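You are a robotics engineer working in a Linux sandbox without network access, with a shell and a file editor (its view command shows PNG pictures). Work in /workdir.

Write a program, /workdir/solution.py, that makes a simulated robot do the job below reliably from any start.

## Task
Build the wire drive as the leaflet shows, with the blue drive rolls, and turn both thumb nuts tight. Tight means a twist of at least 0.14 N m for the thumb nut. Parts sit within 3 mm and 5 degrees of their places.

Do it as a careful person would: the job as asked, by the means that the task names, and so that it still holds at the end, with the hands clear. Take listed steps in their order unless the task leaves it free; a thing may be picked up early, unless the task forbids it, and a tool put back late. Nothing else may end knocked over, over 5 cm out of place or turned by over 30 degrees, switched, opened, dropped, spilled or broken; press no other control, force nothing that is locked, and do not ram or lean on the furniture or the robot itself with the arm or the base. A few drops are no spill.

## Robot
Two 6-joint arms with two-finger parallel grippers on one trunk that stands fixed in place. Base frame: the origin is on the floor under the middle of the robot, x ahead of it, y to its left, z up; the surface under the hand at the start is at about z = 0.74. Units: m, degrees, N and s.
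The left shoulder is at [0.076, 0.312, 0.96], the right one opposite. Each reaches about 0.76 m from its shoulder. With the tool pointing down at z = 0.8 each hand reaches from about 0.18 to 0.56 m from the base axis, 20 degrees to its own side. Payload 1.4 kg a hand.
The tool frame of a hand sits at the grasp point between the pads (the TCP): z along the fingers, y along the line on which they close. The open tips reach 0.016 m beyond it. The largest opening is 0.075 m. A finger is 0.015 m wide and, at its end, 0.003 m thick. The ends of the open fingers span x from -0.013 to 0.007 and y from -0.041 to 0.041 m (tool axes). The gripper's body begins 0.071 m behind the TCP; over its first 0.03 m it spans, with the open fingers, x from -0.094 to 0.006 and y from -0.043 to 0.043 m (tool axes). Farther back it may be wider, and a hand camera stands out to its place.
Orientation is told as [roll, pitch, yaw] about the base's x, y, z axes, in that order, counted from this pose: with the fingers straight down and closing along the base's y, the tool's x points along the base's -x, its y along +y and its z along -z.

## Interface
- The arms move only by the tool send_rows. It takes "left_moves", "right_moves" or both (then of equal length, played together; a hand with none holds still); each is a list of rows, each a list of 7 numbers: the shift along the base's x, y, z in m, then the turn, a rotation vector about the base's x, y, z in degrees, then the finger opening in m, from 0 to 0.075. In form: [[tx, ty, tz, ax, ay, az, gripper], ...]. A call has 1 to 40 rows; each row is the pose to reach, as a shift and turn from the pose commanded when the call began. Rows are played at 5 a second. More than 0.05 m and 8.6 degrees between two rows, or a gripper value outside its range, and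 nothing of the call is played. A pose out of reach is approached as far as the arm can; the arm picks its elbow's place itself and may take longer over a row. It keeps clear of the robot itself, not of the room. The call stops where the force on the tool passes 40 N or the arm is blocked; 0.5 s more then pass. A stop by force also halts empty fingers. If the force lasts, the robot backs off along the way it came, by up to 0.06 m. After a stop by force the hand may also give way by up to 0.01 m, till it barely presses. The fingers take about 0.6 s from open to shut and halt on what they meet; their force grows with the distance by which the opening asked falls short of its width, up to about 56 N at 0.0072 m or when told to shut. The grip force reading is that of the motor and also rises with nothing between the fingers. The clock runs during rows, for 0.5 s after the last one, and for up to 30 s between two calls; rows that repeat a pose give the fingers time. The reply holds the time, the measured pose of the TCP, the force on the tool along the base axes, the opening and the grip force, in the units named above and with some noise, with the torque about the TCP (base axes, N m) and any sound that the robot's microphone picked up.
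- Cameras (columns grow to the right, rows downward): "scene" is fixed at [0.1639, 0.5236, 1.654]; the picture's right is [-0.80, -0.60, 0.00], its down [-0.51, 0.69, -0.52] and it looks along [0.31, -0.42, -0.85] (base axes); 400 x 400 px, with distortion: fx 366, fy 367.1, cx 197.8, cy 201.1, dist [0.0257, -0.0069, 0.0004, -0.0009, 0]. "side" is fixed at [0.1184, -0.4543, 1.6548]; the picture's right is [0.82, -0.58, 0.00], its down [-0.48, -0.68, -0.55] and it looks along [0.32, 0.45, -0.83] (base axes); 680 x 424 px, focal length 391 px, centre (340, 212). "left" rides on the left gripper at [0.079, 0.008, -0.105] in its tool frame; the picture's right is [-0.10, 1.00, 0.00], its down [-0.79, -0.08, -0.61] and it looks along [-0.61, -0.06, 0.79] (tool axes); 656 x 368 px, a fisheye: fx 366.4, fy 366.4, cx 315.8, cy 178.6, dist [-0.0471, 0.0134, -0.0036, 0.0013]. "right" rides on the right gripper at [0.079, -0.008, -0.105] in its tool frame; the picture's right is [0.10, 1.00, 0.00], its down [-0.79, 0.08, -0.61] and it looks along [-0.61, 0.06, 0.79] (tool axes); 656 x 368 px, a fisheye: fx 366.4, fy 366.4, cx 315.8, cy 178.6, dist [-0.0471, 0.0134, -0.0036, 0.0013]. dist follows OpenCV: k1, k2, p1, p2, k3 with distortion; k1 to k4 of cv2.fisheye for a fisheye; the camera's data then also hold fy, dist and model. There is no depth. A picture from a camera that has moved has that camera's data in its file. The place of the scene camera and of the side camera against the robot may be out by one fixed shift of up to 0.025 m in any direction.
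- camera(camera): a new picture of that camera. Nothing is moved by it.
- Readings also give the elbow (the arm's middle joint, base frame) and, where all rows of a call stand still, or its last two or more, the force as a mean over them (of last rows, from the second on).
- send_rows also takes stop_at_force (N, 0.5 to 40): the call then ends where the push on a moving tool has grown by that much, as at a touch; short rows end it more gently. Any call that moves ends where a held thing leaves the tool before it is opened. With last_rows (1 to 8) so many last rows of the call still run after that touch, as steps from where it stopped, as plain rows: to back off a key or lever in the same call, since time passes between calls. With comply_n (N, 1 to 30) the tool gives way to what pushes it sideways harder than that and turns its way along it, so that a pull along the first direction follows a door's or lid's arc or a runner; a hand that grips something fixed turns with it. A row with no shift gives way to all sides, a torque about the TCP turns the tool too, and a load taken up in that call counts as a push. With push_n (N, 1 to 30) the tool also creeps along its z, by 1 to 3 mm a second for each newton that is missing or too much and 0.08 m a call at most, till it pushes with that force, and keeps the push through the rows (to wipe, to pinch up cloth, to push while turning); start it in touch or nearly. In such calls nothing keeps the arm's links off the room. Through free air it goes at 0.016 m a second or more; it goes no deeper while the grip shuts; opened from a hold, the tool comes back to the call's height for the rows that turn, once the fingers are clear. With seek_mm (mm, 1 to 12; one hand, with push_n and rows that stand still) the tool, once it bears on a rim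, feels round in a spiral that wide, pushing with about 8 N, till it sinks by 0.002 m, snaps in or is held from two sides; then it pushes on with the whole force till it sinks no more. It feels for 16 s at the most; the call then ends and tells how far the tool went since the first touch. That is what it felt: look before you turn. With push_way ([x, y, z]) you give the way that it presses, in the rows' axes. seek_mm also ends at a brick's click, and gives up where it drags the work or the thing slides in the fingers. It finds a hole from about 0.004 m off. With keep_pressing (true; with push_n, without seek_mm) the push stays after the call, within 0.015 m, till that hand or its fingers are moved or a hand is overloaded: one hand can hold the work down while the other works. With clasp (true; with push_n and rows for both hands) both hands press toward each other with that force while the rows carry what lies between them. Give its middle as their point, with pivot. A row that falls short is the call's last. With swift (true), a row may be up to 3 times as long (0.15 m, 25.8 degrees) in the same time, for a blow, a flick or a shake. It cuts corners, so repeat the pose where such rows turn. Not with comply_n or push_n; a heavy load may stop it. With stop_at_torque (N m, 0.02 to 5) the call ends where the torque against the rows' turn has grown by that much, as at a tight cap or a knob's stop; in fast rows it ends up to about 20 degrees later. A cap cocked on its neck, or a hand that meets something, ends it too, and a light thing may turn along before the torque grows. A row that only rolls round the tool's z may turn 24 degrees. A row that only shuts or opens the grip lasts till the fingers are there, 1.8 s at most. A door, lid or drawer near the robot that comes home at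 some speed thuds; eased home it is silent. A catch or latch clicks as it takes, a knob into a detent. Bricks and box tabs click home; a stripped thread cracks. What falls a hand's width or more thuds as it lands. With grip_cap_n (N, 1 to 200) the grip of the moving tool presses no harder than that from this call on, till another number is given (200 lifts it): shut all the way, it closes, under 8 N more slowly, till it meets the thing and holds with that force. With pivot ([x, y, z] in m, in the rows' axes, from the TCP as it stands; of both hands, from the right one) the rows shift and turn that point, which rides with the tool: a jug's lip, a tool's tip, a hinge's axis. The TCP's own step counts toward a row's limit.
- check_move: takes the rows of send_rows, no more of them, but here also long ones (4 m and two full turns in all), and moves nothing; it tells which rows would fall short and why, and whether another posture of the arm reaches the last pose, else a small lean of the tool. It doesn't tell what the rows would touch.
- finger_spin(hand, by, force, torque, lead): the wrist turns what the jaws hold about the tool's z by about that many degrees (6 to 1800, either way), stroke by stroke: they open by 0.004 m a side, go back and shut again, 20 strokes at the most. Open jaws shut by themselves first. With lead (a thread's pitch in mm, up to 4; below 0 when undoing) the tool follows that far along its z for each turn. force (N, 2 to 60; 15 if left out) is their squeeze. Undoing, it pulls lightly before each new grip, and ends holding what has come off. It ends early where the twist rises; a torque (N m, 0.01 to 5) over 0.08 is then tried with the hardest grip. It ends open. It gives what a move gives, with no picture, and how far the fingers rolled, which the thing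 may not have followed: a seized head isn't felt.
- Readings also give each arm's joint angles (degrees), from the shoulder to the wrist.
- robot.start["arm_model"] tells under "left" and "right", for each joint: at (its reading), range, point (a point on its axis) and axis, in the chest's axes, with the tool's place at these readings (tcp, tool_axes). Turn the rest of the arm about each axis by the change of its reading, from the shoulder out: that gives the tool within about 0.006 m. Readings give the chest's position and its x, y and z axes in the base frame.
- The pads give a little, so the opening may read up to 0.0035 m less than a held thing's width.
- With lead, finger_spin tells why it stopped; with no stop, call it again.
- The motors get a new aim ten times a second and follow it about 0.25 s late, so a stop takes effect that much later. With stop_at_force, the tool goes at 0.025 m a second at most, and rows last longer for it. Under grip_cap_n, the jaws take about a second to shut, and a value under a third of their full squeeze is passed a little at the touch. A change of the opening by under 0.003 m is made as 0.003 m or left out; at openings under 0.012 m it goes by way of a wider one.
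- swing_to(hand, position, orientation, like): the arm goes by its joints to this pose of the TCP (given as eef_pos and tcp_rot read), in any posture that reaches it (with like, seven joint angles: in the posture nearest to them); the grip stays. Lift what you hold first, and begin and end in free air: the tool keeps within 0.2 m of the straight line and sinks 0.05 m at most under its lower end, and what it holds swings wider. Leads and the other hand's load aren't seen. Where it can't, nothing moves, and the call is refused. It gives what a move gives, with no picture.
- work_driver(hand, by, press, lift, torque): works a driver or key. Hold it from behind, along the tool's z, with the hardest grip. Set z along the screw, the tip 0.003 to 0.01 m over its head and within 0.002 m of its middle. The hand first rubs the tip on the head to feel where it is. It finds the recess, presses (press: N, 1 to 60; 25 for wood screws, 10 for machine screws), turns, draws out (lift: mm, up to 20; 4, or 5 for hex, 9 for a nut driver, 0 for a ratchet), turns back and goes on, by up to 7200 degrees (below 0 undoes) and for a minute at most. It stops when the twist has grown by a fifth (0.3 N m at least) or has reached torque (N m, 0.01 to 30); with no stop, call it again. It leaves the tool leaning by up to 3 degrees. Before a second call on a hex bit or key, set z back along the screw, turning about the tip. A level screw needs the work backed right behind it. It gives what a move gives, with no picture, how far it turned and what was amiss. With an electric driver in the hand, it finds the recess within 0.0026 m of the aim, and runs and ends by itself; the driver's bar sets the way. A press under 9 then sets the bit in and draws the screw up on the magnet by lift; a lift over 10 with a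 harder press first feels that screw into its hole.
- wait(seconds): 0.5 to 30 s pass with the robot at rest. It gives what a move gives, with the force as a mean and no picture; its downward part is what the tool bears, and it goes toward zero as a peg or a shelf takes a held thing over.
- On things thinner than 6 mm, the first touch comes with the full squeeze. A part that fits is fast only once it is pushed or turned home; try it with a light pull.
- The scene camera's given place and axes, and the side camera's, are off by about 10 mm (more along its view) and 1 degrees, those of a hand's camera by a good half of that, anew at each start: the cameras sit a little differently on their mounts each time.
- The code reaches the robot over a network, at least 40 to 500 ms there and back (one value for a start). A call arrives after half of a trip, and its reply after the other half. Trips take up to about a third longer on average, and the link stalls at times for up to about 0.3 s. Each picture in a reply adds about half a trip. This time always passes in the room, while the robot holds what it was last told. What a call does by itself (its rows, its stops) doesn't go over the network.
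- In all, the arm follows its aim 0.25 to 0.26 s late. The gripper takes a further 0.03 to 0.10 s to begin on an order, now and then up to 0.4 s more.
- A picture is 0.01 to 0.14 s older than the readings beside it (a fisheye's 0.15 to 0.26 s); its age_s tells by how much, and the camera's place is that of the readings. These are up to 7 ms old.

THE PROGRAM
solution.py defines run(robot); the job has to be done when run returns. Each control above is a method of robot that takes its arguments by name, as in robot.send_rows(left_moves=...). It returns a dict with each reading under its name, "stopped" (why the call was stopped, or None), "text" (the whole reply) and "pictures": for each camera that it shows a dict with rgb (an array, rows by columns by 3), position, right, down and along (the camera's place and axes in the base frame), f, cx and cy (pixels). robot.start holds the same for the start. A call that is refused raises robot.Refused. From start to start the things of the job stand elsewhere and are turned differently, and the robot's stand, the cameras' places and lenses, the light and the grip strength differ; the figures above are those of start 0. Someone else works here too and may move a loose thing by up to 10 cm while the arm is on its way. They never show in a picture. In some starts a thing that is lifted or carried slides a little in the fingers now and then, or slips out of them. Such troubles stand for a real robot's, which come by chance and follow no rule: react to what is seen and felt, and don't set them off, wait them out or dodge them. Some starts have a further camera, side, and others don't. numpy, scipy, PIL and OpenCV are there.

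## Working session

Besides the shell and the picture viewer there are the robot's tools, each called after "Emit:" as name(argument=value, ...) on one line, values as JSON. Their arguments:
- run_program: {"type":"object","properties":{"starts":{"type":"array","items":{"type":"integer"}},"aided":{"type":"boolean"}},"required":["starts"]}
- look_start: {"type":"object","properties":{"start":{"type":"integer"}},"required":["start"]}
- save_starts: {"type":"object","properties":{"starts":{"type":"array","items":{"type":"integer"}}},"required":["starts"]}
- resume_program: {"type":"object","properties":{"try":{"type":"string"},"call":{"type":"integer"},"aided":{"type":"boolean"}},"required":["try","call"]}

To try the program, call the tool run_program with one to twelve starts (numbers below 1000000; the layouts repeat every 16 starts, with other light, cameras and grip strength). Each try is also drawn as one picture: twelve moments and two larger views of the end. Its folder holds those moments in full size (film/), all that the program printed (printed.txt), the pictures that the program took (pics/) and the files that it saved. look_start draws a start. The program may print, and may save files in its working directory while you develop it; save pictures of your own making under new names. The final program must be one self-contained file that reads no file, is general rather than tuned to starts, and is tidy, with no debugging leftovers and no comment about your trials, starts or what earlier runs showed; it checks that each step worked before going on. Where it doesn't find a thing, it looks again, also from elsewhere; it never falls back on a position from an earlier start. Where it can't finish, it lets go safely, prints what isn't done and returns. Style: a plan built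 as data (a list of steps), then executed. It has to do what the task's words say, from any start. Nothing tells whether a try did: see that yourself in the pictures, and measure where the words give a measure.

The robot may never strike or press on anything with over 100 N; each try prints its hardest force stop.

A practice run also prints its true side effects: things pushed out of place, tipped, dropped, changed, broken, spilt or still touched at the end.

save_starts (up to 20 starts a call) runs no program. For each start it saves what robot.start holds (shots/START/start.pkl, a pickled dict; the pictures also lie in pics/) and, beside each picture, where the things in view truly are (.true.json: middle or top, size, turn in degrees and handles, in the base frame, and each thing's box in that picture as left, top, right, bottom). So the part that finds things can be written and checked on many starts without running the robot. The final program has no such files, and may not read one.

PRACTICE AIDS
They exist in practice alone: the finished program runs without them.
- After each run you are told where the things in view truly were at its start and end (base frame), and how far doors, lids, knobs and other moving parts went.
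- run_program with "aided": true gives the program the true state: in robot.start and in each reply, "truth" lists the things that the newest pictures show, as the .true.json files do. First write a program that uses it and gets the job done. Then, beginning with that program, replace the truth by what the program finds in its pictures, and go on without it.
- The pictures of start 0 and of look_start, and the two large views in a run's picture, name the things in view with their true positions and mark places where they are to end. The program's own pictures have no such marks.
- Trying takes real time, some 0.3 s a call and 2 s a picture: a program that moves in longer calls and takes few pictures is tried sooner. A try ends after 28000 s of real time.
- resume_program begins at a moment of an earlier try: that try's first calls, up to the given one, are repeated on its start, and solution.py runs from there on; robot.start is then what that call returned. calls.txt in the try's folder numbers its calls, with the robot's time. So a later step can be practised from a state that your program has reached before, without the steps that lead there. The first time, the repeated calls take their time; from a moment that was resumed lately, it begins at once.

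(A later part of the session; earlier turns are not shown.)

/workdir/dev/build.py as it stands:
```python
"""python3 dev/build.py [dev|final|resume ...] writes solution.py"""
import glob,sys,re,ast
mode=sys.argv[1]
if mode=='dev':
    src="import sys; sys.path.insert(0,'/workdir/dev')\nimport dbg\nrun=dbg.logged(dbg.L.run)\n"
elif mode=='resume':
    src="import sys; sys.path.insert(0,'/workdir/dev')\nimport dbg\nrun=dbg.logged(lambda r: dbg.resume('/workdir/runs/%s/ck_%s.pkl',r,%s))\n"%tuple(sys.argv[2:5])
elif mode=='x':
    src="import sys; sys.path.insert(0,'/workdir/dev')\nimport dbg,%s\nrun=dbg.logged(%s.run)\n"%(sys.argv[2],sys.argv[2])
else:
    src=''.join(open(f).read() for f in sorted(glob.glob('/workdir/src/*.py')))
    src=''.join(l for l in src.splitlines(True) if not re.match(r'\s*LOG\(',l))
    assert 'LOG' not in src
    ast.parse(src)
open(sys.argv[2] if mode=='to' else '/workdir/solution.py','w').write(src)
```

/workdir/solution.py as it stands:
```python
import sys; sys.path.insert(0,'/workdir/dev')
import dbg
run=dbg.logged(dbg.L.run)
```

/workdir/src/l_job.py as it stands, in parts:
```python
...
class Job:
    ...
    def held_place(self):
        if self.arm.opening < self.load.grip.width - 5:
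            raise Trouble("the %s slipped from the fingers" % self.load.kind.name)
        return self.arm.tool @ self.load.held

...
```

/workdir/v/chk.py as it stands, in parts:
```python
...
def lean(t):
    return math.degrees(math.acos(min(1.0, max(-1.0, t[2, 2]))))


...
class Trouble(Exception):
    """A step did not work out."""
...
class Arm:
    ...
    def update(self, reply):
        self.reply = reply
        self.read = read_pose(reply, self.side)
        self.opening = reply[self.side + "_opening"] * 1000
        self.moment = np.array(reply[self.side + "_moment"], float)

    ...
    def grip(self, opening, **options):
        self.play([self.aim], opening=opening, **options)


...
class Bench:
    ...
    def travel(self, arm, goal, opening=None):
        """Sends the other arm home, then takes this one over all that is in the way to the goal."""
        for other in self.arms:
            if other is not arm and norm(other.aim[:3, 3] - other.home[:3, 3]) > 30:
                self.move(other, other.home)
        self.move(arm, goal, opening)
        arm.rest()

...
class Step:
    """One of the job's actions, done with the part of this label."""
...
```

```bash
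cd /workdir; cat src/f_arm.py; cat src/c_hand.py
```

```text
# ---------------------------------------------------------------- moving one arm

# The joints stick within about these angles of their aim. Shaking the aim by as much lets them creep to it.
STICKING = np.array([0.28, 0.62, -0.52, 0.6, 0.4, 0.45])
STIFFNESS = np.array([1400.0, 1400, 1500, 165, 165, 165])  # N mm per degree
FADING = (2.2, -2.0, 1.8, -1.6, 1.4, -1.2, 1.0, -0.8, 0.0, 0.0)
TABLE_HEIGHT = 740.0
LEAST_BEND = 10.0
FOLD = np.array([0, -0.49, 1, -0.51, 0, 0])  # bends the elbow and draws the hand straight in
DEGREES = np.r_[np.ones(3), np.full(3, math.pi / 180)]
# What the readings miss: the six joints' offsets, the flange's shift and turn, a shift that the joints make, and the foot's tilt.
# That shift and the swivel's offset mostly make up for the way the wrist's offsets displace the tool.
USUAL_ERRORS = np.r_[0, 0.06, 0.45, 0, 0, 0, -0.8, 0, -4.1, 0, 0.2, 0, 4.5, 0, -8.8, 0, -1.04]
ERROR_SPREADS = np.diag([0.3, 0.35, 0.4, 3, 1.8, 2.6, 1, 0.9, 0.8, 0.2, 0.2, 0.12, 2.2, 2.6, 1.5, 0.2, 0.3])
ERROR_SPREADS[[0, 12, 14], [4, 3, 3]] = 0.3 * 1.8, 4.3 * 3, -0.62 * 3


class Trouble(Exception):
    """A step did not work out."""


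def read_pose(reply, side):
    roll, pitch, yaw = reply[side + "_tcp_rot"]
    return pose(np.array(reply[side + "_eef_pos"]) * 1000, turn("z", yaw) @ turn("y", pitch) @ turn("x", roll) @ DOWN)


def pointing(yaw, tilt):
    """The tool pointing down, then tipped away from its camera and turned about the upright."""
    return turn("z", yaw) @ turn("y", -tilt) @ DOWN


def mount_of(view, tool, opening):
    """The camera's true pose in the tool's frame, from where the fingers show in its picture."""
    view.frame = given = inv(tool) @ view.given
    shape, fits = hand_shape(round(opening)), []
    for depth in (-14, -7, 0, 7, 14):
        place = pose(given[:3, 2] * depth)
        for _, old, new in best_slides(view, shape, place, (), 50, 2):
            start = pose(place[:3, 3] + (view.rays(new) - view.rays(old)) * 110)
            fits.append(fit([view], shape, start, belief(7, 0.35), expected=np.eye(4), sigmas=(4, 3, 2, 1.4, 1, 0.8)))
    return inv(max(fits, key=lambda f: f.score).place) @ given


def flex(angles):
    """How far the joints give under the arm's weight beyond what their motors read."""
    upper, fore, hand = np.sin(np.radians(np.cumsum(angles[1:4])))
    return np.array([0, 0.59 * upper + 0.11 * fore + 0.22 * hand, 0.16 * fore + 0.08 * hand, 0.23 * hand, 0, 0])


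class Arm:
    """Moves the tool to true poses, making up for the joints' friction and for the errors of their readings."""

    def __init__(self, robot, side, start):
        self.robot, self.side = robot, side
        self.chain = Chain(start, side)
        self.set_errors(USUAL_ERRORS)
        self.sag = np.array([0, -0.2, -0.12, 0, 0, 0])
        self.update(start)
        self.command, self.lead, self.load = self.read, np.zeros(6), None
        self.outward = 1 if side == "left" else -1
        self.home = self.polar(40 * self.outward, 270, TABLE_HEIGHT + 250, 0)
        self.asked = min(self.opening, 75.0)
        self.lens = View(start["pictures"][side])
        self.mount = mount_of(self.lens, self.read, self.opening)

    def polar(self, bearing, radius, height, tilt, yaw=0):
        """The tool's pose this far from the arm's foot, facing away from it."""
        return pose(apply(pose(self.chain.base, turn("z", bearing)), (radius, 0, height)), pointing(bearing + yaw, tilt))

    def cloud(self, opening, load=None):
        """Points on the hand and on its load, in the tool's frame."""
        cloud = hand_cloud(round(opening), self.outward)
        return cloud if load is None else np.vstack([cloud, apply(load.held, load.kind.shape.skin[::3])])

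    def update(self, reply):
        self.reply = reply
        self.read = read_pose(reply, self.side)
        self.opening = reply[self.side + "_opening"] * 1000
        self.moment = np.array(reply[self.side + "_moment"], float)

    def foot(self, errors):
        middle = self.chain.base + (0, 0, TABLE_HEIGHT + 130)
        return pose(middle + (0, 0, 6.2), rot(np.radians([*errors[15:], 0]))) @ pose(-middle)

    def set_errors(self, errors):
        self.errors, self.ends = errors, (self.foot(errors), twist(errors[6:12] * DEGREES))
        self.undo = [inv(end) for end in self.ends]

    def drift(self, readings, errors):
        """How far the joints truly stand from these readings."""
        return errors[:6] + flex(readings) + self.chain.nudge(readings, errors[12:15])

    def true(self, readings, errors):
        """The tool's pose at these readings."""
        return self.foot(errors) @ self.chain.forward(readings + self.drift(readings, errors)) @ twist(errors[6:12] * DEGREES)

    def angles(self, tool):
        """The joints' true angles at this true pose."""
        return self.chain.solve(self.undo[0] @ tool @ self.undo[1])

    def pose_at(self, angles):
        return self.ends[0] @ self.chain.forward(angles) @ self.ends[1]

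    def angles_read(self, read):
        """The joints' true angles when the robot tells this pose."""
        readings = self.chain.solve(read)
        return readings + self.drift(readings, self.errors)

    def pull(self, angles):
        """The elbow's true bend falls short of its reading by about this number, divided by that reading."""
        return -45 * self.chain.nudge(angles + FOLD * (45 - self.chain.bend(angles)), self.errors[12:15])[2]

    def spare(self, angles):
        """The part of the elbow's bend that commands can still take out."""
        square = self.chain.bend(angles) * abs(self.chain.bend(angles)) + 4 * min(self.pull(angles), 0)
        return math.copysign(math.sqrt(abs(square)), square)

    def readings(self, angles):
        """The readings at these true angles, or as near to them as the arm can stretch."""
        pull, wanted = self.pull(angles), self.chain.bend(angles)
        bend = max(wanted, math.sqrt(LEAST_BEND ** 2 - 4 * min(pull, 0)))
        readings = angles + FOLD * ((bend + math.sqrt(bend ** 2 + 4 * pull)) / 2 - wanted)
        for _ in range(4):
            readings = angles + FOLD * (bend - wanted) - self.drift(readings, self.errors)
        return readings

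    def drawn_in(self, tool):
        """The pose, moved toward the arm's foot as far as it takes to bring it within reach."""
        inward = pose(unit((self.chain.base - tool[:3, 3]) * (1, 1, 0)) * 2)
        for _ in range(100):
            if self.spare(self.angles(tool)) > LEAST_BEND:
                break
            tool = inward @ tool
        return tool

    @property
    def tool(self):
        return self.pose_at(self.angles_read(self.read))

    @property
    def aim(self):
        return self.pose_at(self.angles_read(self.command) - self.lead)

    def look(self):
        view = View(self.robot.camera(camera=self.side)["pictures"][self.side])
        view.arm, view.readings, view.hand = self, self.chain.solve(self.read), hand_shape(round(self.opening))
        return self.placed(view)

    def placed(self, view):
        """Sets the view's pose by what is now known of the arm."""
        view.tool = self.true(view.readings, self.errors)
        view.frame = view.tool @ self.mount
        view.covers = [(view.hand, view.tool)]
        return view

    def lead_for(self, angles, press):
        """How far the joints' aims must lead to bear the load's weight, and to press its foot down with this force."""
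        if self.load is None:
            return self.sag.copy()
        moved, points, axes = self.chain.frames(angles)
        place, kind = moved @ self.chain.tool @ self.load.held, self.load.kind
        middle, foot = (cross(axes, point - points)[:, 2] for point in apply(place, (kind.shape.centre, (0, 0, 0))))
        return self.sag + (middle * kind.weight - foot * press) / STIFFNESS

    def play(self, tools, shakes=(), opening=None, presses=0.0, **options):
        """Sends the poses as rows, the last of them shaken."""
        self.asked = self.asked if opening is None else float(np.clip(opening, 0, 75))
        shakes = np.r_[np.zeros(len(tools) - len(shakes)), shakes]
        low, high = (self.chain.range + (2, -2)).T
        size = 3 if options.get("swift") else 1
        last, commands = self.chain.solve(self.command), [self.command]
        for tool, shake, press in zip(tools, shakes, np.broadcast_to(presses, len(tools))):
            q = self.angles(tool)
            self.lead = self.lead_for(q, press)
            q = np.clip(self.readings(q + self.lead + STICKING * shake), low, high)
            for count in itertools.count(1):
                steps = commands[-1:] + [self.chain.forward(last + (q - last) * (k + 1) / count) for k in range(count)]
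                if all(norm((b - a)[:3, 3]) < 48 * size and angle(b @ inv(a)) < 8.4 * size for a, b in zip(steps, steps[1:])):
                    break
            last, commands = q, commands + steps[1:]
        del commands[0]
        for first in range(0, len(commands), 40):
            part = commands[first:first + 40]
            rows = [[*((c[:3, 3] - self.command[:3, 3]) / 1000).tolist(),
                     *np.degrees(rotvec(c @ inv(self.command))).tolist(), self.asked / 1000] for c in part]
            self.update(self.robot.send_rows(**{self.side + "_moves": rows}, **options))
            self.command = part[-1]
            if self.reply["stopped"] or "out of reach" in self.reply["text"]:
                self.command, self.lead = self.read, np.zeros(6)
                return False
        return True

    def way(self, *goals, step=40.0, begin=None):
        """Poses along straight lines that bend round the arm's own foot, turning as the joints do."""
        here, tools = self.aim if begin is None else begin, []
        for goal in goals:
            a, b = self.angles(here), self.angles(goal)
            turned = sum(angle(self.chain.forward(a + (b - a) * (k + 1) / 4) @ inv(self.chain.forward(a + (b - a) * k / 4)))
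                         for k in range(4))
            count = max(math.ceil(norm(goal[:3, 3] - here[:3, 3]) / step), math.ceil(turned / 6.5),
                        math.ceil(np.abs(b - a).max() / 9), 1)
            least = min(330, *(norm((end[:3, 3] - self.chain.base)[:2]) for end in (here, goal)))
            for share in np.arange(1, count) / count:
                point = here[:3, 3] + share * (goal[:3, 3] - here[:3, 3]) - self.chain.base
                point[:2] *= max(1, least / norm(point[:2]))
                tools.append(pose(point + self.chain.base, self.pose_at(a + share * (b - a))))
            tools.append(goal)
            here = goal
        return tools

    def follow(self, tools, shakes=(), opening=None):
        if not self.play(tools, shakes, opening):
            raise Trouble("the %s arm stopped short: %s" % (self.side, self.reply["stopped"] or "out of reach"))

    def go(self, *goals, opening=None, step=40.0):
        """Goes there with gentle starts and stops, which don't set the arm swinging."""
        ends = [self.angles(tool) for tool in [self.aim] * 5 + self.way(*goals, step=step) + [goals[-1]] * 5]
        angles = np.vstack([np.linspace(a, b, int(np.abs(b - a).max() / 10) + 2)[1:] for a, b in zip(ends, ends[1:])])
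        eased = [np.average(angles[k:k + 5], axis=0, weights=(1, 2, 3, 2, 1)) for k in range(len(angles) - 4)]
        self.follow([self.pose_at(q) for q in eased], opening=opening)

    def rest(self):
        """Waits till the arm has stopped swinging: a picture is older than the readings beside it."""
        moves = [math.inf]
        while max(moves[-2:]) > 0.6 and len(moves) < 14:
            before = self.read
            self.update(self.robot.wait(seconds=(0.8, 0.5)[len(moves) % 2]))
            moves.append(norm((self.read - before)[:3, 3]))
        LOG("rest", *np.round(moves[1:], 1))

    def settle(self, *goals, step=3.5, free=False):
        """Creeps there and comes to rest in the middle of the friction, so that further small moves are exact.

        What the joints then lack is added to their sag, unless it is so much that the hand may be touching something.
        """
        tools = self.way(*goals, step=step)
        self.follow(tools + [goals[-1]] * len(FADING), np.r_[1.3 * (-1.0) ** np.arange(len(tools), 0, -1), FADING])
        miss = self.angles_read(self.command) - self.angles_read(self.read) - self.lead
        LOG("settled", self.side, miss, self.sag, self.chain.bend(self.angles_read(self.read)))
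        if free or np.abs(miss).max() < 1.0:
            self.sag += 0.6 * np.clip(miss, -2, 2) - 0.25 * np.clip(miss, -0.7, 0.7)

    def grip(self, opening, **options):
        self.play([self.aim], opening=opening, **options)


# ---------------------------------------------------------------- the hand, in its tool frame

TIP = 18.3
FINGER = {16.0: (-0.8, 2.7), -9.6: (0.7, 7.3), -26.0: (1.7, 14.1), -33.0: (2.1, 17.0),
          -40.0: (2.5, 19.9), -48.0: (3.0, 23.3), -62.0: (3.8, 23.3)}
FINGER_BLOCKS = (((7, 16.0), (-3, 16.0), (7, -9.6), (-28.6, -9.6)),
                 ((7, -9.6), (-28.6, -9.6), (-45, -26.0), (7, -48.0), (-45, -48.0), (7, -62.0), (-45, -62.0)),
                 ((-45, -26.0), (-75, -33.0), (-94, -40.0), (-94, -62.0), (-45, -62.0)))


@functools.lru_cache(maxsize=64)
def hand_shape(opening):
    """Both fingers at this opening, and the gripper's body."""
    s = Shape(1.0)
    for side in (-1, 1):
        def corner(x, z, outer):
            return x, side * (opening / 2 + FINGER[z][outer]), z

        for block in FINGER_BLOCKS:
            s.block([corner(x, z, outer) for x, z in block for outer in (0, 1)])
        path = [corner(7, z, outer) for z, outer in ((-48.0, 0), (16.0, 0), (16.0, 1), (-9.6, 1), (-48.0, 1), (-62.0, 1))]
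        for a, b in list(zip(path, path[1:])) + [(corner(-3, 16.0, 0), end) for end in (corner(7, 16.0, 0), corner(-45, -26.0, 0))]:
            s.line(a, b)
    s.box((-94, 7), (-opening / 2 - 23, opening / 2 + 23), (-72, -62), rims=(), sides=False)
    s.box((-94, 7), (-45, 45), (-101, -66), rims=(), sides=False)
    s.cylinder((-44, 0, -200), 31, 100, rims=(), sides=False)
    return s.done()


@functools.lru_cache(maxsize=None)
def hand_cloud(opening, side=0):
    """Points on the surface of the left (1) or right (-1) hand, close together at the fingertips, for collision checks."""
    points = []
    heights = sorted(FINGER)
    for z in np.r_[TIP, 16:-12:-2.5, -14:-63:-6]:
        far = np.interp(z, (-40, -33, -26, 16), (-94, -75, -45, -3))
        xs = np.linspace(far, 7, max(4, min(9, int((7 - far) / 3.5))))
        for outer in (0, 1):
            y = opening / 2 + np.interp(z, heights, [FINGER[h][outer] for h in heights])
            points += [(x, sign * y, z) for x in xs for sign in (-1, 1)]
    points += [(x, y, z) for x in np.linspace(-94, 7, 8) for y in np.linspace(-45, 45, 7) for z in (-64, -101)]
    points += list(apply(shift(88, 9 * side, -118) @ turn("y", -38), list(itertools.product((-11, 0, 11), repeat=3))))
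    points += [(x, 9 * side, -115) for x in range(0, 80, 15)]
    points += [(32 * math.cos(a) - 44, 32 * math.sin(a), z) for a in np.arange(10) * math.pi / 5 for z in range(-120, -221, -25)]
    return np.array(points)
```

```bash
cd /workdir; cat > dev/faults2.py <<'E'
"""Practice only: short plans with parts dropped on purpose, so that their handling can be watched."""
from dbg import *
from faults import over_plate,over_mat
S=START[0]
N=[('start','left thumb nut',[over_mat]),('start','right thumb nut',[over_mat])]
T=[('fit','left tensioner',[over_mat]),('fit','right tensioner',[over_mat])]
A=[('fit','left pressure arm',[over_mat]),('fit','right pressure arm',[over_mat])]
R=[('fit','left large gear',[]),('fit','right large gear',[]),('fit','left blue roll',[over_plate]),('fit','right blue roll',[over_plate])]
G=[('fit','middle guide',[over_mat]),('fit','inlet guide',[over_mat])]
NP=[('start','left thumb nut',[over_plate]),('start','right thumb nut',[over_plate])]
TP=[('fit','left tensioner',[over_plate]),('fit','right tensioner',[over_plate])]
CASES=dict(zip(range(272,284),[N,T,N,T,N,A,R,N,TP,NP,G,A]))
def run(robot):
    case=CASES[S];todo={l:list(f) for _,l,f in case};land0=L.Job.landings
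    L.PLAN[:]=[L.Step(a,l) for a,l,_ in case]
    for s in L.PLAN: s.locks=None
    def landings(J,step,goal):
        f=todo[step.label] and todo[step.label].pop();t=f(J,goal) if f else None
        if t is not None:
            arm=J.arm;J.bench.travel(arm,t);print('FAULT',f.__name__,step.label,J.held_place()[:3,3],'lean %.0f'%lean(J.held_place()));arm.grip(arm.opening+16);arm.update(arm.robot.wait(seconds=1));arm.opening=0
            raise Trouble('fault')
        return land0(J,step,goal)
    L.Job.landings=landings;L.TRIES=5
    L.run(robot)
E
cat dev/dbg.py | head -60; python3 dev/build.py x faults2; python3 dev/lint.py | grep -v "unused local"; cat solution.py
```

```text
from t_way import *
import lib as L, contextlib, traceback
N=[0];CALLS=[0];NOW=[0];T0=time.time();JOB=[None]
def fmt(x): return ('%.2f'%x) if isinstance(x,(float,np.floating)) else str(x)
def d6(a,b): return untwist(inv(a)@b)/DEGREES
def snap(view,items,tag):
    N[0]+=1;cv2.imwrite('s%03d_%s.jpg'%(CALLS[0],tag),draw(view,items,2))
TRUTH=[None];START=[int(os.getcwd().split('start')[-1]) if 'start' in os.getcwd() else 0];PT=[]
def against_truth(J,v):
    if not TRUTH[0]: return ''
    if not PT: PT.append(plate_of(START[0]))
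    k=J.load.kind;s=k.shape.skin;c=(s.min(0)+s.max(0))/2
    if k is TENSIONER: c=np.array([0,29.2,12])
    M=PT[0]@inv(J.plate);e=apply(M@v.tool@J.load.held,c)
    ts=[t for t in TRUTH[0] if NAMES.get(t['name']) is k and 'centre' in t]
    if not ts: return 'no truth'
    t=min(ts,key=lambda t:norm(np.array(t['centre'])*1000-e));d=e-np.array(t['centre'])*1000
    w=unit(e-apply(M,v.frame[:3,3]));side=unit(cross(np.array([0,0,1.]),w))
    return 'ERR los,side,up %s tilt %s'%(np.array([d@w,d@side,d@cross(w,side)]).round(1),t.get('tilt'))
def LOG(tag,*a):
    T='[%d %.0fs]'%(CALLS[0],NOW[0])
    if tag=='spot':
        v,f,th,reach=a;print(T,'spot',th.kind.name,reach,fmt(f.score),d6(th.place,f.place));snap(v,[(th.kind.shape,f.place)],'spot')
    elif tag=='sight':
        v,h,s,J=a;print(T,'sight',fmt(h.score),d6(v.tool@J.load.held,h.place),'slid',fmt(s.score),*(['SLID',d6(v.tool@J.load.held,s.place)] if s.score>max(1.3*h.score,0.3) else []),end=' ')
    elif tag=='plate':
        v,J=a;print('plate',d6(J.bench.plate,J.plate)[:3],against_truth(J,v));snap(v,[(J.load.kind.shape,v.tool@J.load.held)]+J.bench.assembly(J.plate),'sight')
    elif tag=='inspect':
        v,f,st,J=a;print(T,'INSPECT',st.label,fmt(f.score),d6(J.plate@st.seat,f.place));snap(v,[(st.kind.shape,f.place)]+J.bench.assembly(J.plate,J.bench.fitted[st.label]),'check')
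    elif tag=='rest':
        if len(a)>2: print(T,'rest',*a)
    elif tag=='examine':
        v,f=a
        if f: print(T,'examine',f.kind.name,fmt(f.score),f.place[:3,3],fmt(lean(f.place)));snap(v,[(f.kind.shape,f.place)],'examine')
    elif tag=='stray': pass
    elif tag=='strayed':
        vs,f,B=a;print(T,'STRAY',f.kind.name,fmt(f.score),f.middle,'down',-f.place[2,:3]);cs=[]
        import copy
        for v in vs: c=copy.copy(v);c.arm=None;cs.append(c)
        pickle.dump((f.kind.name,B.plate,{l:t.place for l,t in B.fitted.items()},cs),open('stray%03d.pkl'%CALLS[0],'wb'));snap(vs[0],[(f.kind.shape,f.place)]+B.assembly(),'stray')
    elif tag=='way':
        l,w=a;print(T,'WAY',l,w.thing.place[:2,3].round(),w.arm.side,fmt(w.cost),*(('PINCH',w.grip.frame[:3,3],w.grip.width,'dir',w.grip.tool[:3,2],'across %.2f along %.2f'%tuple((w.thing.place@w.grip.tool)[2,1:3]),'down',-w.thing.place[2,:3],'>',-w.end[2,:3]) if w.grip.slanted else ('tilt',w.grip.tilt,'closing',w.grip.closing,w.grip.style[1])),'gap',w.gap,'' if w.final else 'RELAY %s lean %.0f>%.0f'%(w.end[:2,3].round(),lean(w.thing.place),lean(w.end)))
    elif tag=='stock':
        B=a[0].bench;print(T,'STOCK',len(a[0].views),'views; plate',B.plate[:3,3],fmt(heading(B.plate)),'leaflet',B.leaflet[:3,3],fmt(heading(B.leaflet)),'bare',len(B.bare),'lost',[t.kind.name for t in B.loose if t.lost],'res',np.array([untwist(s@inv(m.true(ang,m.errors))@B.plate)/DEGREES for m,ang,s,w in B.sights]).std(0))
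    elif tag=='done':
        st,J=a;i=PLAN.index(st);print(T,'DONE',i,st.action,st.label,'real %.0f cpu %.0f'%(time.time()-T0,time.process_time()));save(J,i)
    else: print(T,tag,*map(fmt,a))
L.LOG=LOG
class Counting:
    def __init__(s,r): s._r=r
    def __getattr__(s,n):
        x=getattr(s._r,n)
        if n in('start','Refused'): return x
        def f(**k):
            CALLS[0]+=1;o=x(**k);NOW[0]=o.get('time_s',NOW[0]);TRUTH[0]=o.get('truth')
            if o.get('stopped') or any(w in o['text'] for w in ('out of reach','ound','click','thud','crack')): print('   !!',CALLS[0],n,o.get('stopped'),[l for l in o['text'].split('\n') if not l.startswith(('left','right','chest','time','stopped'))])
            return o
        return f
def _named():
    d={n:o for n,o in vars(L).items() if isinstance(o,(Kind,Shape))}
stored never loaded []
3 lines; longest 45
import sys; sys.path.insert(0,'/workdir/dev')
import dbg,faults2
run=dbg.logged(faults2.run)
```

Emit:
run_program(starts=[272,273,274,275,276,277,278,279,280,281,282,283])

```text
start 272: the program ran to its end; ended at 630 s after 246 calls; force stops 0; side effects: none; picture: runs/056_start272/film.png
truly, at the start (base frame, m): small gear middle [0.492, 0.259, 0.749], turned -71.0 degrees; large gear middle [0.382, 0.245, 0.75], turned -94.0 degrees; drive roll middle [0.382, -0.064, 0.746], turned -88.0 degrees; left-hand pressure arm middle [0.602, 0.403, 0.761], turned -100.0 degrees; tensioner middle [0.645, -0.115, 0.752], turned -62.0 degrees; large gear middle [0.388, 0.327, 0.75], turned -85.0 degrees; drive roll middle [0.545, -0.284, 0.746], turned -97.0 degrees; right-hand pressure arm middle [0.599, 0.164, 0.761], turned -109.0 degrees; tensioner middle [0.648, -0.207, 0.752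], turned -124.0 degrees; middle wire guide middle [0.459, 0.176, 0.757], turned -99.0 degrees; inlet guide middle [0.442, 0.282, 0.757], turned -114.0 degrees; thumb nut middle [0.452, -0.096, 0.747], turned -64.0 degrees; thumb nut middle [0.408, -0.29, 0.747], turned -110.0 degrees; drive roll middle [0.463, -0.215, 0.746], turned -90.0 degrees; drive roll middle [0.538, -0.14, 0.746], turned -90.0 degrees
truly, at the end (base frame, m): small gear middle [0.492, 0.259, 0.749], turned -71.0 degrees; large gear middle [0.382, 0.245, 0.75], turned -94.0 degrees; drive roll middle [0.382, -0.064, 0.746], turned -88.0 degrees; left-hand pressure arm middle [0.602, 0.403, 0.761], turned -100.0 degrees; tensioner middle [0.645, -0.115, 0.752], turned -62.0 degrees; large gear middle [0.388, 0.327, 0.75], turned -85.0 degrees; drive roll middle [0.545, -0.284, 0.746], turned -97.0 degrees; right-hand pressure arm middle [0.599, 0.164, 0.761], turned -109.0 degrees; tensioner middle [0.648, -0.207, 0.752], turned -124.0 degrees; middle wire guide middle [0.459, 0.176, 0.757], turned -99.0 degrees; inlet guide middle [0.442, 0.282, 0.757], turned -114.0 degrees; thumb nut middle [0.483, 0.081, 0.826], turned -85.0 degrees; thumb nut middle [0.483, 0.019, 0.826], turned 163.0 degrees; drive roll middle [0.463, -0.215, 0.746], turned -90.0 degrees

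start 273: the program ran to its end; ended at 401 s after 174 calls; force stops 0; side effects: none; picture: runs/056_start273/film.png
truly, at the start (base frame, m): small gear middle [0.353, 0.11, 0.749], turned -75.0 degrees; large gear middle [0.493, 0.162, 0.75], turned -62.0 degrees; drive roll middle [0.557, -0.055, 0.746], turned -105.0 degrees; left-hand pressure arm middle [0.543, 0.388, 0.761], turned -70.0 degrees; tensioner middle [0.622, -0.127, 0.752], turned -85.0 degrees; large gear middle [0.333, 0.271, 0.75], turned -79.0 degrees; drive roll middle [0.531, -0.315, 0.746], turned -105.0 degrees; right-hand pressure arm middle [0.599, 0.252, 0.761], turned -116.0 degrees; tensioner middle [0.644, -0.227, 0.752], turned -98.0 degrees; middle wire guide middle [0.529, 0.22, 0.757], turned -75.0 degrees; inlet guide middle [0.49, 0.236, 0.757], turned -96.0 degrees; thumb nut middle [0.465, -0.158, 0.747], turned -84.0 degrees; thumb nut middle [0.458, -0.293, 0.747], turned -90.0 degrees; drive roll middle [0.463, -0.215, 0.746], turned -90.0 degrees; drive roll middle [0.538, -0.14, 0.746], turned -90.0 degrees
truly, at the end (base frame, m): small gear middle [0.353, 0.11, 0.749], turned -75.0 degrees; large gear middle [0.493, 0.162, 0.75], turned -62.0 degrees; drive roll middle [0.557, -0.055, 0.746], turned -105.0 degrees; left-hand pressure arm middle [0.543, 0.388, 0.761], turned -70.0 degrees; tensioner middle [0.551, -0.02, 0.802], turned -90.0 degrees; large gear middle [0.333, 0.271, 0.75], turned -79.0 degrees; drive roll middle [0.531, -0.315, 0.746], turned -105.0 degrees; right-hand pressure arm middle [0.599, 0.252, 0.761], turned -116.0 degrees; tensioner middle [0.551, 0.12, 0.802], turned -90.0 degrees; middle wire guide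 middle [0.529, 0.22, 0.757], turned -75.0 degrees; inlet guide middle [0.49, 0.236, 0.757], turned -96.0 degrees; thumb nut middle [0.465, -0.158, 0.747], turned -84.0 degrees; thumb nut middle [0.458, -0.293, 0.747], turned -90.0 degrees; drive roll middle [0.463, -0.215, 0.746], turned -90.0 degrees

start 274: the program ran to its end; ended at 808 s after 310 calls; force stops 0; side effects: none; picture: runs/056_start274/film.png
truly, at the start (base frame, m): small gear middle [0.444, 0.178, 0.749], turned -82.0 degrees; large gear middle [0.371, 0.3, 0.75], turned -94.0 degrees; drive roll middle [0.451, -0.153, 0.746], turned -89.0 degrees; left-hand pressure arm middle [0.547, 0.374, 0.761], turned -92.0 degrees; tensioner middle [0.625, -0.056, 0.752], turned -70.0 degrees; large gear middle [0.415, 0.37, 0.75], turned -81.0 degrees; drive roll middle [0.594, -0.321, 0.746], turned -60.0 degrees; right-hand pressure arm middle [0.625, 0.142, 0.761], turned -124.0 degrees; tensioner middle [0.689, -0.198, 0.752], turned -125.0 degrees; middle wire guide middle [0.547, 0.236, 0.757], turned -75.0 degrees; inlet guide middle [0.46, 0.28, 0.757], turned -115.0 degrees; thumb nut middle [0.622, -0.18, 0.747], turned -80.0 degrees; thumb nut middle [0.43, -0.333, 0.747], turned -88.0 degrees; drive roll middle [0.463, -0.215, 0.746], turned -90.0 degrees
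truly, at the end (base frame, m): small gear middle [0.444, 0.178, 0.749], turned -82.0 degrees; large gear middle [0.371, 0.3, 0.75], turned -94.0 degrees; drive roll middle [0.451, -0.153, 0.746], turned -89.0 degrees; left-hand pressure arm middle [0.547, 0.374, 0.761], turned -92.0 degrees; tensioner middle [0.625, -0.056, 0.752], turned -70.0 degrees; large gear middle [0.415, 0.37, 0.75], turned -81.0 degrees; drive roll middle [0.594, -0.321, 0.746], turned -60.0 degrees; right-hand pressure arm middle [0.625, 0.142, 0.761], turned -124.0 degrees; tensioner middle [0.689, -0.198, 0.752], turned -125.0 degrees; middle wire guide middle [0.547, 0.236, 0.757], turned -75.0 degrees; inlet guide middle [0.46, 0.28, 0.757], turned -115.0 degrees; thumb nut middle [0.483, 0.081, 0.826], turned -77.0 degrees; thumb nut middle [0.483, 0.019, 0.826], turned 74.0 degrees; drive roll middle [0.463, -0.215, 0.746], turned -90.0 degrees

start 275: the program ran to its end; ended at 580 s after 233 calls; force stops 0; side effects: none; picture: runs/056_start275/film.png
truly, at the start (base frame, m): small gear middle [0.518, 0.21, 0.749], turned -113.0 degrees; large gear middle [0.362, 0.165, 0.75], turned -78.0 degrees; drive roll middle [0.401, -0.157, 0.746], turned -84.0 degrees; left-hand pressure arm middle [0.652, 0.414, 0.761], turned -92.0 degrees; tensioner middle [0.635, -0.025, 0.752], turned -106.0 degrees; large gear middle [0.438, 0.281, 0.75], turned -78.0 degrees; drive roll middle [0.542, -0.295, 0.746], turned -71.0 degrees; right-hand pressure arm middle [0.67, 0.272, 0.761], turned -56.0 degrees; tensioner middle [0.636, -0.231, 0.752], turned -117.0 degrees; middle wire guide middle [0.451, 0.172, 0.757], turned -56.0 degrees; inlet guide middle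 [0.514, 0.34, 0.757], turned -99.0 degrees; thumb nut middle [0.54, -0.189, 0.747], turned -84.0 degrees; thumb nut middle [0.389, -0.221, 0.747], turned -112.0 degrees; drive roll middle [0.463, -0.215, 0.746], turned -90.0 degrees
truly, at the end (base frame, m): small gear middle [0.518, 0.21, 0.749], turned -113.0 degrees; large gear middle [0.362, 0.165, 0.75], turned -78.0 degrees; drive roll middle [0.401, -0.157, 0.746], turned -84.0 degrees; left-hand pressure arm middle [0.652, 0.414, 0.761], turned -92.0 degrees; tensioner middle [0.551, 0.12, 0.802], turned -90.0 degrees; large gear middle [0.438, 0.281, 0.75], turned -78.0 degrees; drive roll middle [0.542, -0.295, 0.746], turned -71.0 degrees; right-hand pressure arm middle [0.67, 0.272, 0.761], turned -56.0 degrees; tensioner middle [0.551, -0.02, 0.802], turned 90.0 degrees; middle wire guide middle [0.451, 0.172, 0.757], turned -56.0 degrees; inlet guide middle [0.514, 0.34, 0.757], turned -99.0 degrees; thumb nut middle [0.54, -0.189, 0.747], turned -84.0 degrees; thumb nut middle [0.389, -0.221, 0.747], turned -112.0 degrees; drive roll middle [0.463, -0.215, 0.746], turned -90.0 degrees

start 276: the program ran to its end; ended at 812 s after 347 calls; force stops 0; side effects: none; picture: runs/056_start276/film.png
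truly, at the start (base frame, m): small gear middle [0.43, 0.12, 0.749], turned -106.0 degrees; large gear middle [0.34, 0.058, 0.75], turned -62.0 degrees; drive roll middle [0.408, -0.238, 0.746], turned -77.0 degrees; left-hand pressure arm middle [0.551, 0.321, 0.761], turned -61.0 degrees; tensioner middle [0.638, -0.255, 0.752], turned -97.0 degrees; large gear middle [0.427, 0.256, 0.75], turned -71.0 degrees; drive roll middle [0.544, -0.402, 0.746], turned -79.0 degrees; right-hand pressure arm middle [0.587, 0.131, 0.761], turned -94.0 degrees; tensioner middle [0.756, -0.253, 0.752], turned -84.0 degrees; middle wire guide middle [0.461, 0.067, 0.757], turned -123.0 degrees; inlet guide middle [0.525, 0.202, 0.757], turned -97.0 degrees; thumb nut middle [0.626, -0.35, 0.747], turned -116.0 degrees; thumb nut middle [0.357, -0.331, 0.747], turned -120.0 degrees; drive roll middle [0.463, -0.315, 0.746], turned -90.0 degrees; drive roll middle [0.538, -0.24, 0.746], turned -90.0 degrees
truly, at the end (base frame, m): small gear middle [0.43, 0.12, 0.749], turned -106.0 degrees; large gear middle [0.34, 0.058, 0.75], turned -62.0 degrees; drive roll middle [0.408, -0.238, 0.746], turned -77.0 degrees; left-hand pressure arm middle [0.551, 0.321, 0.761], turned -61.0 degrees; tensioner middle [0.638, -0.255, 0.752], turned -97.0 degrees; large gear middle [0.427, 0.256, 0.75], turned -71.0 degrees; drive roll middle [0.544, -0.402, 0.746], turned -79.0 degrees; right-hand pressure arm middle [0.587, 0.131, 0.761], turned -94.0 degrees; tensioner middle [0.756, -0.253, 0.752], turned -84.0 degrees; middle wire guide middle [0.461, 0.067, 0.757], turned -123.0 degrees; inlet guide middle [0.525, 0.202, 0.757], turned -97.0 degrees; thumb nut middle [0.483, -0.019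, 0.826], turned -101.0 degrees; thumb nut middle [0.483, -0.081, 0.826], turned -14.0 degrees; drive roll middle [0.463, -0.315, 0.746], turned -90.0 degrees; drive roll middle [0.538, -0.24, 0.746], turned -90.0 degrees

start 277: the program ran to its end; ended at 417 s after 184 calls; force stops 0; side effects: none; picture: runs/056_start277/film.png
truly, at the start (base frame, m): small gear middle [0.341, 0.16, 0.749], turned -58.0 degrees; large gear middle [0.487, 0.282, 0.75], turned -93.0 degrees; drive roll middle [0.464, -0.134, 0.746], turned -95.0 degrees; left-hand pressure arm middle [0.59, 0.419, 0.761], turned -86.0 degrees; tensioner middle [0.573, -0.065, 0.752], turned -105.0 degrees; large gear middle [0.494, 0.42, 0.75], turned -119.0 degrees; drive roll middle [0.552, -0.336, 0.746], turned -88.0 degrees; right-hand pressure arm middle [0.605, 0.285, 0.761], turned -89.0 degrees; tensioner middle [0.68, -0.215, 0.752], turned -86.0 degrees; middle wire guide middle [0.511, 0.197, 0.757], turned -103.0 degrees; inlet guide middle [0.568, 0.166, 0.757], turned -52.0 degrees; thumb nut middle [0.642, -0.139, 0.747], turned -72.0 degrees; thumb nut middle [0.393, -0.263, 0.747], turned -70.0 degrees; drive roll middle [0.463, -0.215, 0.746], turned -90.0 degrees; drive roll middle [0.538, -0.14, 0.746], turned -90.0 degrees
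truly, at the end (base frame, m): small gear middle [0.341, 0.16, 0.749], turned -58.0 degrees; large gear middle [0.487, 0.282, 0.75], turned -93.0 degrees; drive roll middle [0.464, -0.134, 0.746], turned -95.0 degrees; left-hand pressure arm middle [0.531, 0.092, 0.811], turned -89.0 degrees; tensioner middle [0.573, -0.065, 0.752], turned -105.0 degrees; large gear middle [0.494, 0.42, 0.75], turned -119.0 degrees; drive roll middle [0.552, -0.336, 0.746], turned -88.0 degrees; right-hand pressure arm middle [0.531, 0.008, 0.811], turned -91.0 degrees; tensioner middle [0.68, -0.215, 0.752], turned -86.0 degrees; middle wire guide middle [0.511, 0.197, 0.757], turned -103.0 degrees; inlet guide middle [0.568, 0.166, 0.757], turned -52.0 degrees; thumb nut middle [0.642, -0.139, 0.747], turned -72.0 degrees; thumb nut middle [0.393, -0.263, 0.747], turned -70.0 degrees; drive roll middle [0.463, -0.215, 0.746], turned -90.0 degrees

start 278: the program ran to its end; ended at 712 s after 304 calls; force stops 0; side effects: none; picture: runs/056_start278/film.png
truly, at the start (base frame, m): small gear middle [0.56, 0.218, 0.749], turned -121.0 degrees; large gear middle [0.413, 0.184, 0.75], turned -90.0 degrees; drive roll middle [0.387, -0.036, 0.746], turned -83.0 degrees; left-hand pressure arm middle [0.641, 0.409, 0.761], turned -95.0 degrees; tensioner middle [0.549, -0.066, 0.752], turned -59.0 degrees; large gear middle [0.366, 0.33, 0.75], turned -99.0 degrees; drive roll middle [0.563, -0.305, 0.746], turned -102.0 degrees; right-hand pressure arm middle [0.637, 0.155, 0.761], turned -64.0 degrees; tensioner middle [0.629, -0.21, 0.752], turned -69.0 degrees; middle wire guide middle [0.506, 0.238, 0.757], turned -92.0 degrees; inlet guide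 middle [0.506, 0.181, 0.757], turned -68.0 degrees; thumb nut middle [0.524, -0.242, 0.747], turned -69.0 degrees; thumb nut middle [0.401, -0.165, 0.747], turned -111.0 degrees; drive roll middle [0.463, -0.215, 0.746], turned -90.0 degrees; drive roll middle [0.538, -0.14, 0.746], turned -90.0 degrees
truly, at the end (base frame, m): small gear middle [0.56, 0.218, 0.749], turned -121.0 degrees; large gear middle [0.482, 0.081, 0.8], turned -95.0 degrees; drive roll middle [0.483, 0.08, 0.804], turned 58.0 degrees; left-hand pressure arm middle [0.641, 0.409, 0.761], turned -95.0 degrees; tensioner middle [0.549, -0.066, 0.752], turned -59.0 degrees; large gear middle [0.482, 0.019, 0.8], turned -142.0 degrees; drive roll middle [0.482, 0.02, 0.804], turned -109.0 degrees; right-hand pressure arm middle [0.637, 0.155, 0.761], turned -64.0 degrees; tensioner middle [0.629, -0.21, 0.752], turned -69.0 degrees; middle wire guide middle [0.506, 0.238, 0.757], turned -92.0 degrees; inlet guide middle [0.506, 0.181, 0.757], turned -68.0 degrees; thumb nut middle [0.524, -0.242, 0.747], turned -69.0 degrees; thumb nut middle [0.401, -0.165, 0.747], turned -111.0 degrees; drive roll middle [0.463, -0.215, 0.746], turned -90.0 degrees

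start 279: the program ran to its end; ended at 848 s after 331 calls; force stops 0; side effects: none; picture: runs/056_start279/film.png
truly, at the start (base frame, m): small gear middle [0.339, 0.107, 0.749], turned -107.0 degrees; large gear middle [0.373, 0.215, 0.75], turned -77.0 degrees; drive roll middle [0.376, -0.128, 0.746], turned -123.0 degrees; left-hand pressure arm middle [0.63, 0.424, 0.761], turned -86.0 degrees; tensioner middle [0.645, -0.131, 0.752], turned -91.0 degrees; large gear middle [0.462, 0.374, 0.75], turned -87.0 degrees; drive roll middle [0.533, -0.338, 0.746], turned -84.0 degrees; right-hand pressure arm middle [0.661, 0.169, 0.761], turned -79.0 degrees; tensioner middle [0.694, -0.255, 0.752], turned -115.0 degrees; middle wire guide middle [0.525, 0.2, 0.757], turned -106.0 degrees; inlet guide middle [0.42, 0.277, 0.757], turned -90.0 degrees; thumb nut middle [0.517, -0.194, 0.747], turned -116.0 degrees; thumb nut middle [0.337, -0.28, 0.747], turned -121.0 degrees; drive roll middle [0.463, -0.215, 0.746], turned -90.0 degrees
truly, at the end (base frame, m): small gear middle [0.339, 0.107, 0.749], turned -107.0 degrees; large gear middle [0.373, 0.215, 0.75], turned -77.0 degrees; drive roll middle [0.376, -0.128, 0.746], turned -123.0 degrees; left-hand pressure arm middle [0.63, 0.424, 0.761], turned -86.0 degrees; tensioner middle [0.645, -0.131, 0.752], turned -91.0 degrees; large gear middle [0.462, 0.374, 0.75], turned -87.0 degrees; drive roll middle [0.533, -0.338, 0.746], turned -84.0 degrees; right-hand pressure arm middle [0.661, 0.169, 0.761], turned -79.0 degrees; tensioner middle [0.694, -0.255, 0.752], turned -115.0 degrees; middle wire guide middle [0.525, 0.2, 0.757], turned -106.0 degrees; inlet guide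 middle [0.42, 0.277, 0.757], turned -90.0 degrees; thumb nut middle [0.483, 0.019, 0.826], turned -39.0 degrees; thumb nut middle [0.483, 0.081, 0.826], turned -85.0 degrees; drive roll middle [0.463, -0.215, 0.746], turned -90.0 degrees

start 280: the program ran to its end; ended at 728 s after 306 calls; force stops 0; side effects: none; picture: runs/056_start280/film.png
truly, at the start (base frame, m): small gear middle [0.449, -0.149, 0.749], turned -158.0 degrees; large gear middle [0.396, -0.111, 0.75], turned -113.0 degrees; drive roll middle [0.24, -0.327, 0.746], turned -121.0 degrees; left-hand pressure arm middle [0.659, -0.134, 0.761], turned -134.0 degrees; tensioner middle [0.348, -0.458, 0.752], turned -153.0 degrees; large gear middle [0.579, -0.104, 0.75], turned -118.0 degrees; drive roll middle [0.218, -0.618, 0.746], turned -137.0 degrees; right-hand pressure arm middle [0.605, -0.246, 0.761], turned -137.0 degrees; tensioner middle [0.35, -0.579, 0.752], turned -160.0 degrees; middle wire guide middle [0.51, -0.264, 0.757], turned -131.0 degrees; inlet guide middle [0.499, -0.182, 0.757], turned -115.0 degrees; thumb nut middle [0.258, -0.41, 0.747], turned -165.0 degrees; thumb nut middle [0.1, -0.488, 0.747], turned -139.0 degrees; drive roll middle [0.282, -0.479, 0.746], turned -135.0 degrees; drive roll middle [0.176, -0.479, 0.746], turned -135.0 degrees; leaflet middle [0.63, -0.452, 0.873], turned -137.0 degrees
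truly, at the end (base frame, m): small gear middle [0.449, -0.149, 0.749], turned -158.0 degrees; large gear middle [0.396, -0.111, 0.75], turned -113.0 degrees; drive roll middle [0.24, -0.327, 0.746], turned -121.0 degrees; left-hand pressure arm middle [0.659, -0.134, 0.761], turned -134.0 degrees; tensioner middle [0.474, -0.304, 0.802], turned -135.0 degrees; large gear middle [0.579, -0.104, 0.75], turned -118.0 degrees; drive roll middle [0.218, -0.618, 0.746], turned -137.0 degrees; right-hand pressure arm middle [0.605, -0.246, 0.761], turned -137.0 degrees; tensioner middle [0.605, -0.349, 0.777], turned -13.0 degrees; middle wire guide middle [0.51, -0.264, 0.757], turned -131.0 degrees; inlet guide middle [0.499, -0.182, 0.757], turned -115.0 degrees; thumb nut middle [0.258, -0.41, 0.747], turned -165.0 degrees; thumb nut middle [0.1, -0.488, 0.747], turned -139.0 degrees; drive roll middle [0.282, -0.479, 0.746], turned -135.0 degrees; drive roll middle [0.176, -0.479, 0.746], turned -135.0 degrees; leaflet middle [0.63, -0.452, 0.873], turned -137.0 degrees

start 281: the program ran to its end; ended at 938 s after 483 calls; force stops 0; side effects: none; picture: runs/056_start281/film.png
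truly, at the start (base frame, m): small gear middle [0.357, 0.128, 0.749], turned -100.0 degrees; large gear middle [0.408, 0.274, 0.75], turned -83.0 degrees; drive roll middle [0.467, -0.141, 0.746], turned -114.0 degrees; left-hand pressure arm middle [0.579, 0.417, 0.761], turned -83.0 degrees; tensioner middle [0.567, -0.063, 0.752], turned -68.0 degrees; large gear middle [0.437, 0.41, 0.75], turned -82.0 degrees; drive roll middle [0.405, -0.213, 0.746], turned -97.0 degrees; right-hand pressure arm middle [0.639, 0.296, 0.761], turned -124.0 degrees; tensioner middle [0.549, -0.288, 0.752], turned -71.0 degrees; middle wire guide middle [0.572, 0.207, 0.757], turned -118.0 degrees; inlet guide middle [0.418, 0.194, 0.757], turned -127.0 degrees; thumb nut middle [0.674, -0.126, 0.747], turned -72.0 degrees; thumb nut middle [0.371, -0.283, 0.747], turned -110.0 degrees; drive roll middle [0.463, -0.215, 0.746], turned -90.0 degrees
truly, at the end (base frame, m): small gear middle [0.357, 0.128, 0.749], turned -100.0 degrees; large gear middle [0.408, 0.274, 0.75], turned -83.0 degrees; drive roll middle [0.467, -0.141, 0.746], turned -114.0 degrees; left-hand pressure arm middle [0.579, 0.417, 0.761], turned -83.0 degrees; tensioner middle [0.567, -0.062, 0.752], turned -68.0 degrees; large gear middle [0.437, 0.41, 0.75], turned -82.0 degrees; drive roll middle [0.405, -0.213, 0.746], turned -97.0 degrees; right-hand pressure arm middle [0.639, 0.296, 0.761], turned -124.0 degrees; tensioner middle [0.549, -0.288, 0.752], turned -71.0 degrees; middle wire guide middle [0.572, 0.207, 0.757], turned -118.0 degrees; inlet guide middle [0.418, 0.194, 0.757], turned -127.0 degrees; thumb nut middle [0.55, -0.031, 0.753], turned -90.0 degrees; thumb nut middle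 [0.483, 0.081, 0.826], turned -110.0 degrees; drive roll middle [0.463, -0.215, 0.746], turned -90.0 degrees

start 282: the program ran to its end; ended at 710 s after 284 calls; force stops 0; side effects: none; picture: runs/056_start282/film.png
truly, at the start (base frame, m): small gear middle [0.484, 0.229, 0.749], turned -109.0 degrees; large gear middle [0.37, 0.191, 0.75], turned -92.0 degrees; drive roll middle [0.465, -0.148, 0.746], turned -80.0 degrees; left-hand pressure arm middle [0.659, 0.372, 0.761], turned -103.0 degrees; tensioner middle [0.59, -0.04, 0.752], turned -82.0 degrees; large gear middle [0.494, 0.39, 0.75], turned -54.0 degrees; drive roll middle [0.519, -0.316, 0.746], turned -111.0 degrees; right-hand pressure arm middle [0.663, 0.201, 0.761], turned -79.0 degrees; tensioner middle [0.635, -0.166, 0.752], turned -79.0 degrees; middle wire guide middle [0.506, 0.184, 0.757], turned -124.0 degrees; inlet guide middle [0.42, 0.295, 0.757], turned -60.0 degrees; thumb nut middle [0.482, -0.091, 0.747], turned -73.0 degrees; thumb nut middle [0.362, -0.162, 0.747], turned -129.0 degrees; drive roll middle [0.463, -0.215, 0.746], turned -90.0 degrees
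truly, at the end (base frame, m): small gear middle [0.484, 0.229, 0.749], turned -109.0 degrees; large gear middle [0.37, 0.191, 0.75], turned -92.0 degrees; drive roll middle [0.465, -0.148, 0.746], turned -80.0 degrees; left-hand pressure arm middle [0.659, 0.372, 0.761], turned -103.0 degrees; tensioner middle [0.59, -0.04, 0.752], turned -82.0 degrees; large gear middle [0.494, 0.39, 0.75], turned -54.0 degrees; drive roll middle [0.519, -0.316, 0.746], turned -111.0 degrees; right-hand pressure arm middle [0.663, 0.201, 0.761], turned -79.0 degrees; tensioner middle [0.635, -0.166, 0.752], turned -79.0 degrees; middle wire guide middle [0.503, 0.05, 0.801], turned -90.0 degrees; inlet guide middle [0.503, 0.119, 0.801], turned -90.0 degrees; thumb nut middle [0.482, -0.091, 0.747], turned -73.0 degrees; thumb nut middle [0.362, -0.162, 0.747], turned -129.0 degrees; drive roll middle [0.463, -0.215, 0.746], turned -90.0 degrees

start 283: the program ran to its end; ended at 382 s after 178 calls; force stops 0; side effects: none; picture: runs/056_start283/film.png
truly, at the start (base frame, m): small gear middle [0.541, 0.178, 0.749], turned -126.0 degrees; large gear middle [0.387, 0.162, 0.75], turned -92.0 degrees; drive roll middle [0.4, -0.017, 0.746], turned -118.0 degrees; left-hand pressure arm middle [0.543, 0.421, 0.761], turned -116.0 degrees; tensioner middle [0.597, -0.043, 0.752], turned -56.0 degrees; large gear middle [0.435, 0.382, 0.75], turned -72.0 degrees; drive roll middle [0.554, -0.285, 0.746], turned -95.0 degrees; right-hand pressure arm middle [0.616, 0.254, 0.761], turned -92.0 degrees; tensioner middle [0.638, -0.263, 0.752], turned -90.0 degrees; middle wire guide middle [0.596, 0.173, 0.757], turned -112.0 degrees; inlet guide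 middle [0.402, 0.233, 0.757], turned -64.0 degrees; thumb nut middle [0.522, -0.228, 0.747], turned -115.0 degrees; thumb nut middle [0.414, -0.203, 0.747], turned -92.0 degrees; drive roll middle [0.463, -0.215, 0.746], turned -90.0 degrees; drive roll middle [0.538, -0.14, 0.746], turned -90.0 degrees
truly, at the end (base frame, m): small gear middle [0.541, 0.178, 0.749], turned -126.0 degrees; large gear middle [0.387, 0.162, 0.75], turned -92.0 degrees; drive roll middle [0.4, -0.017, 0.746], turned -118.0 degrees; left-hand pressure arm middle [0.53, 0.091, 0.811], turned -89.0 degrees; tensioner middle [0.597, -0.043, 0.752], turned -56.0 degrees; large gear middle [0.435, 0.382, 0.75], turned -72.0 degrees; drive roll middle [0.554, -0.285, 0.746], turned -95.0 degrees; right-hand pressure arm middle [0.531, 0.009, 0.811], turned -91.0 degrees; tensioner middle [0.638, -0.263, 0.752], turned -90.0 degrees; middle wire guide middle [0.596, 0.173, 0.757], turned -112.0 degrees; inlet guide middle [0.402, 0.233, 0.757], turned -64.0 degrees; thumb nut middle [0.522, -0.228, 0.747], turned -115.0 degrees; thumb nut middle [0.414, -0.203, 0.747], turned -92.0 degrees; drive roll middle [0.463, -0.215, 0.746], turned -90.0 degrees
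```

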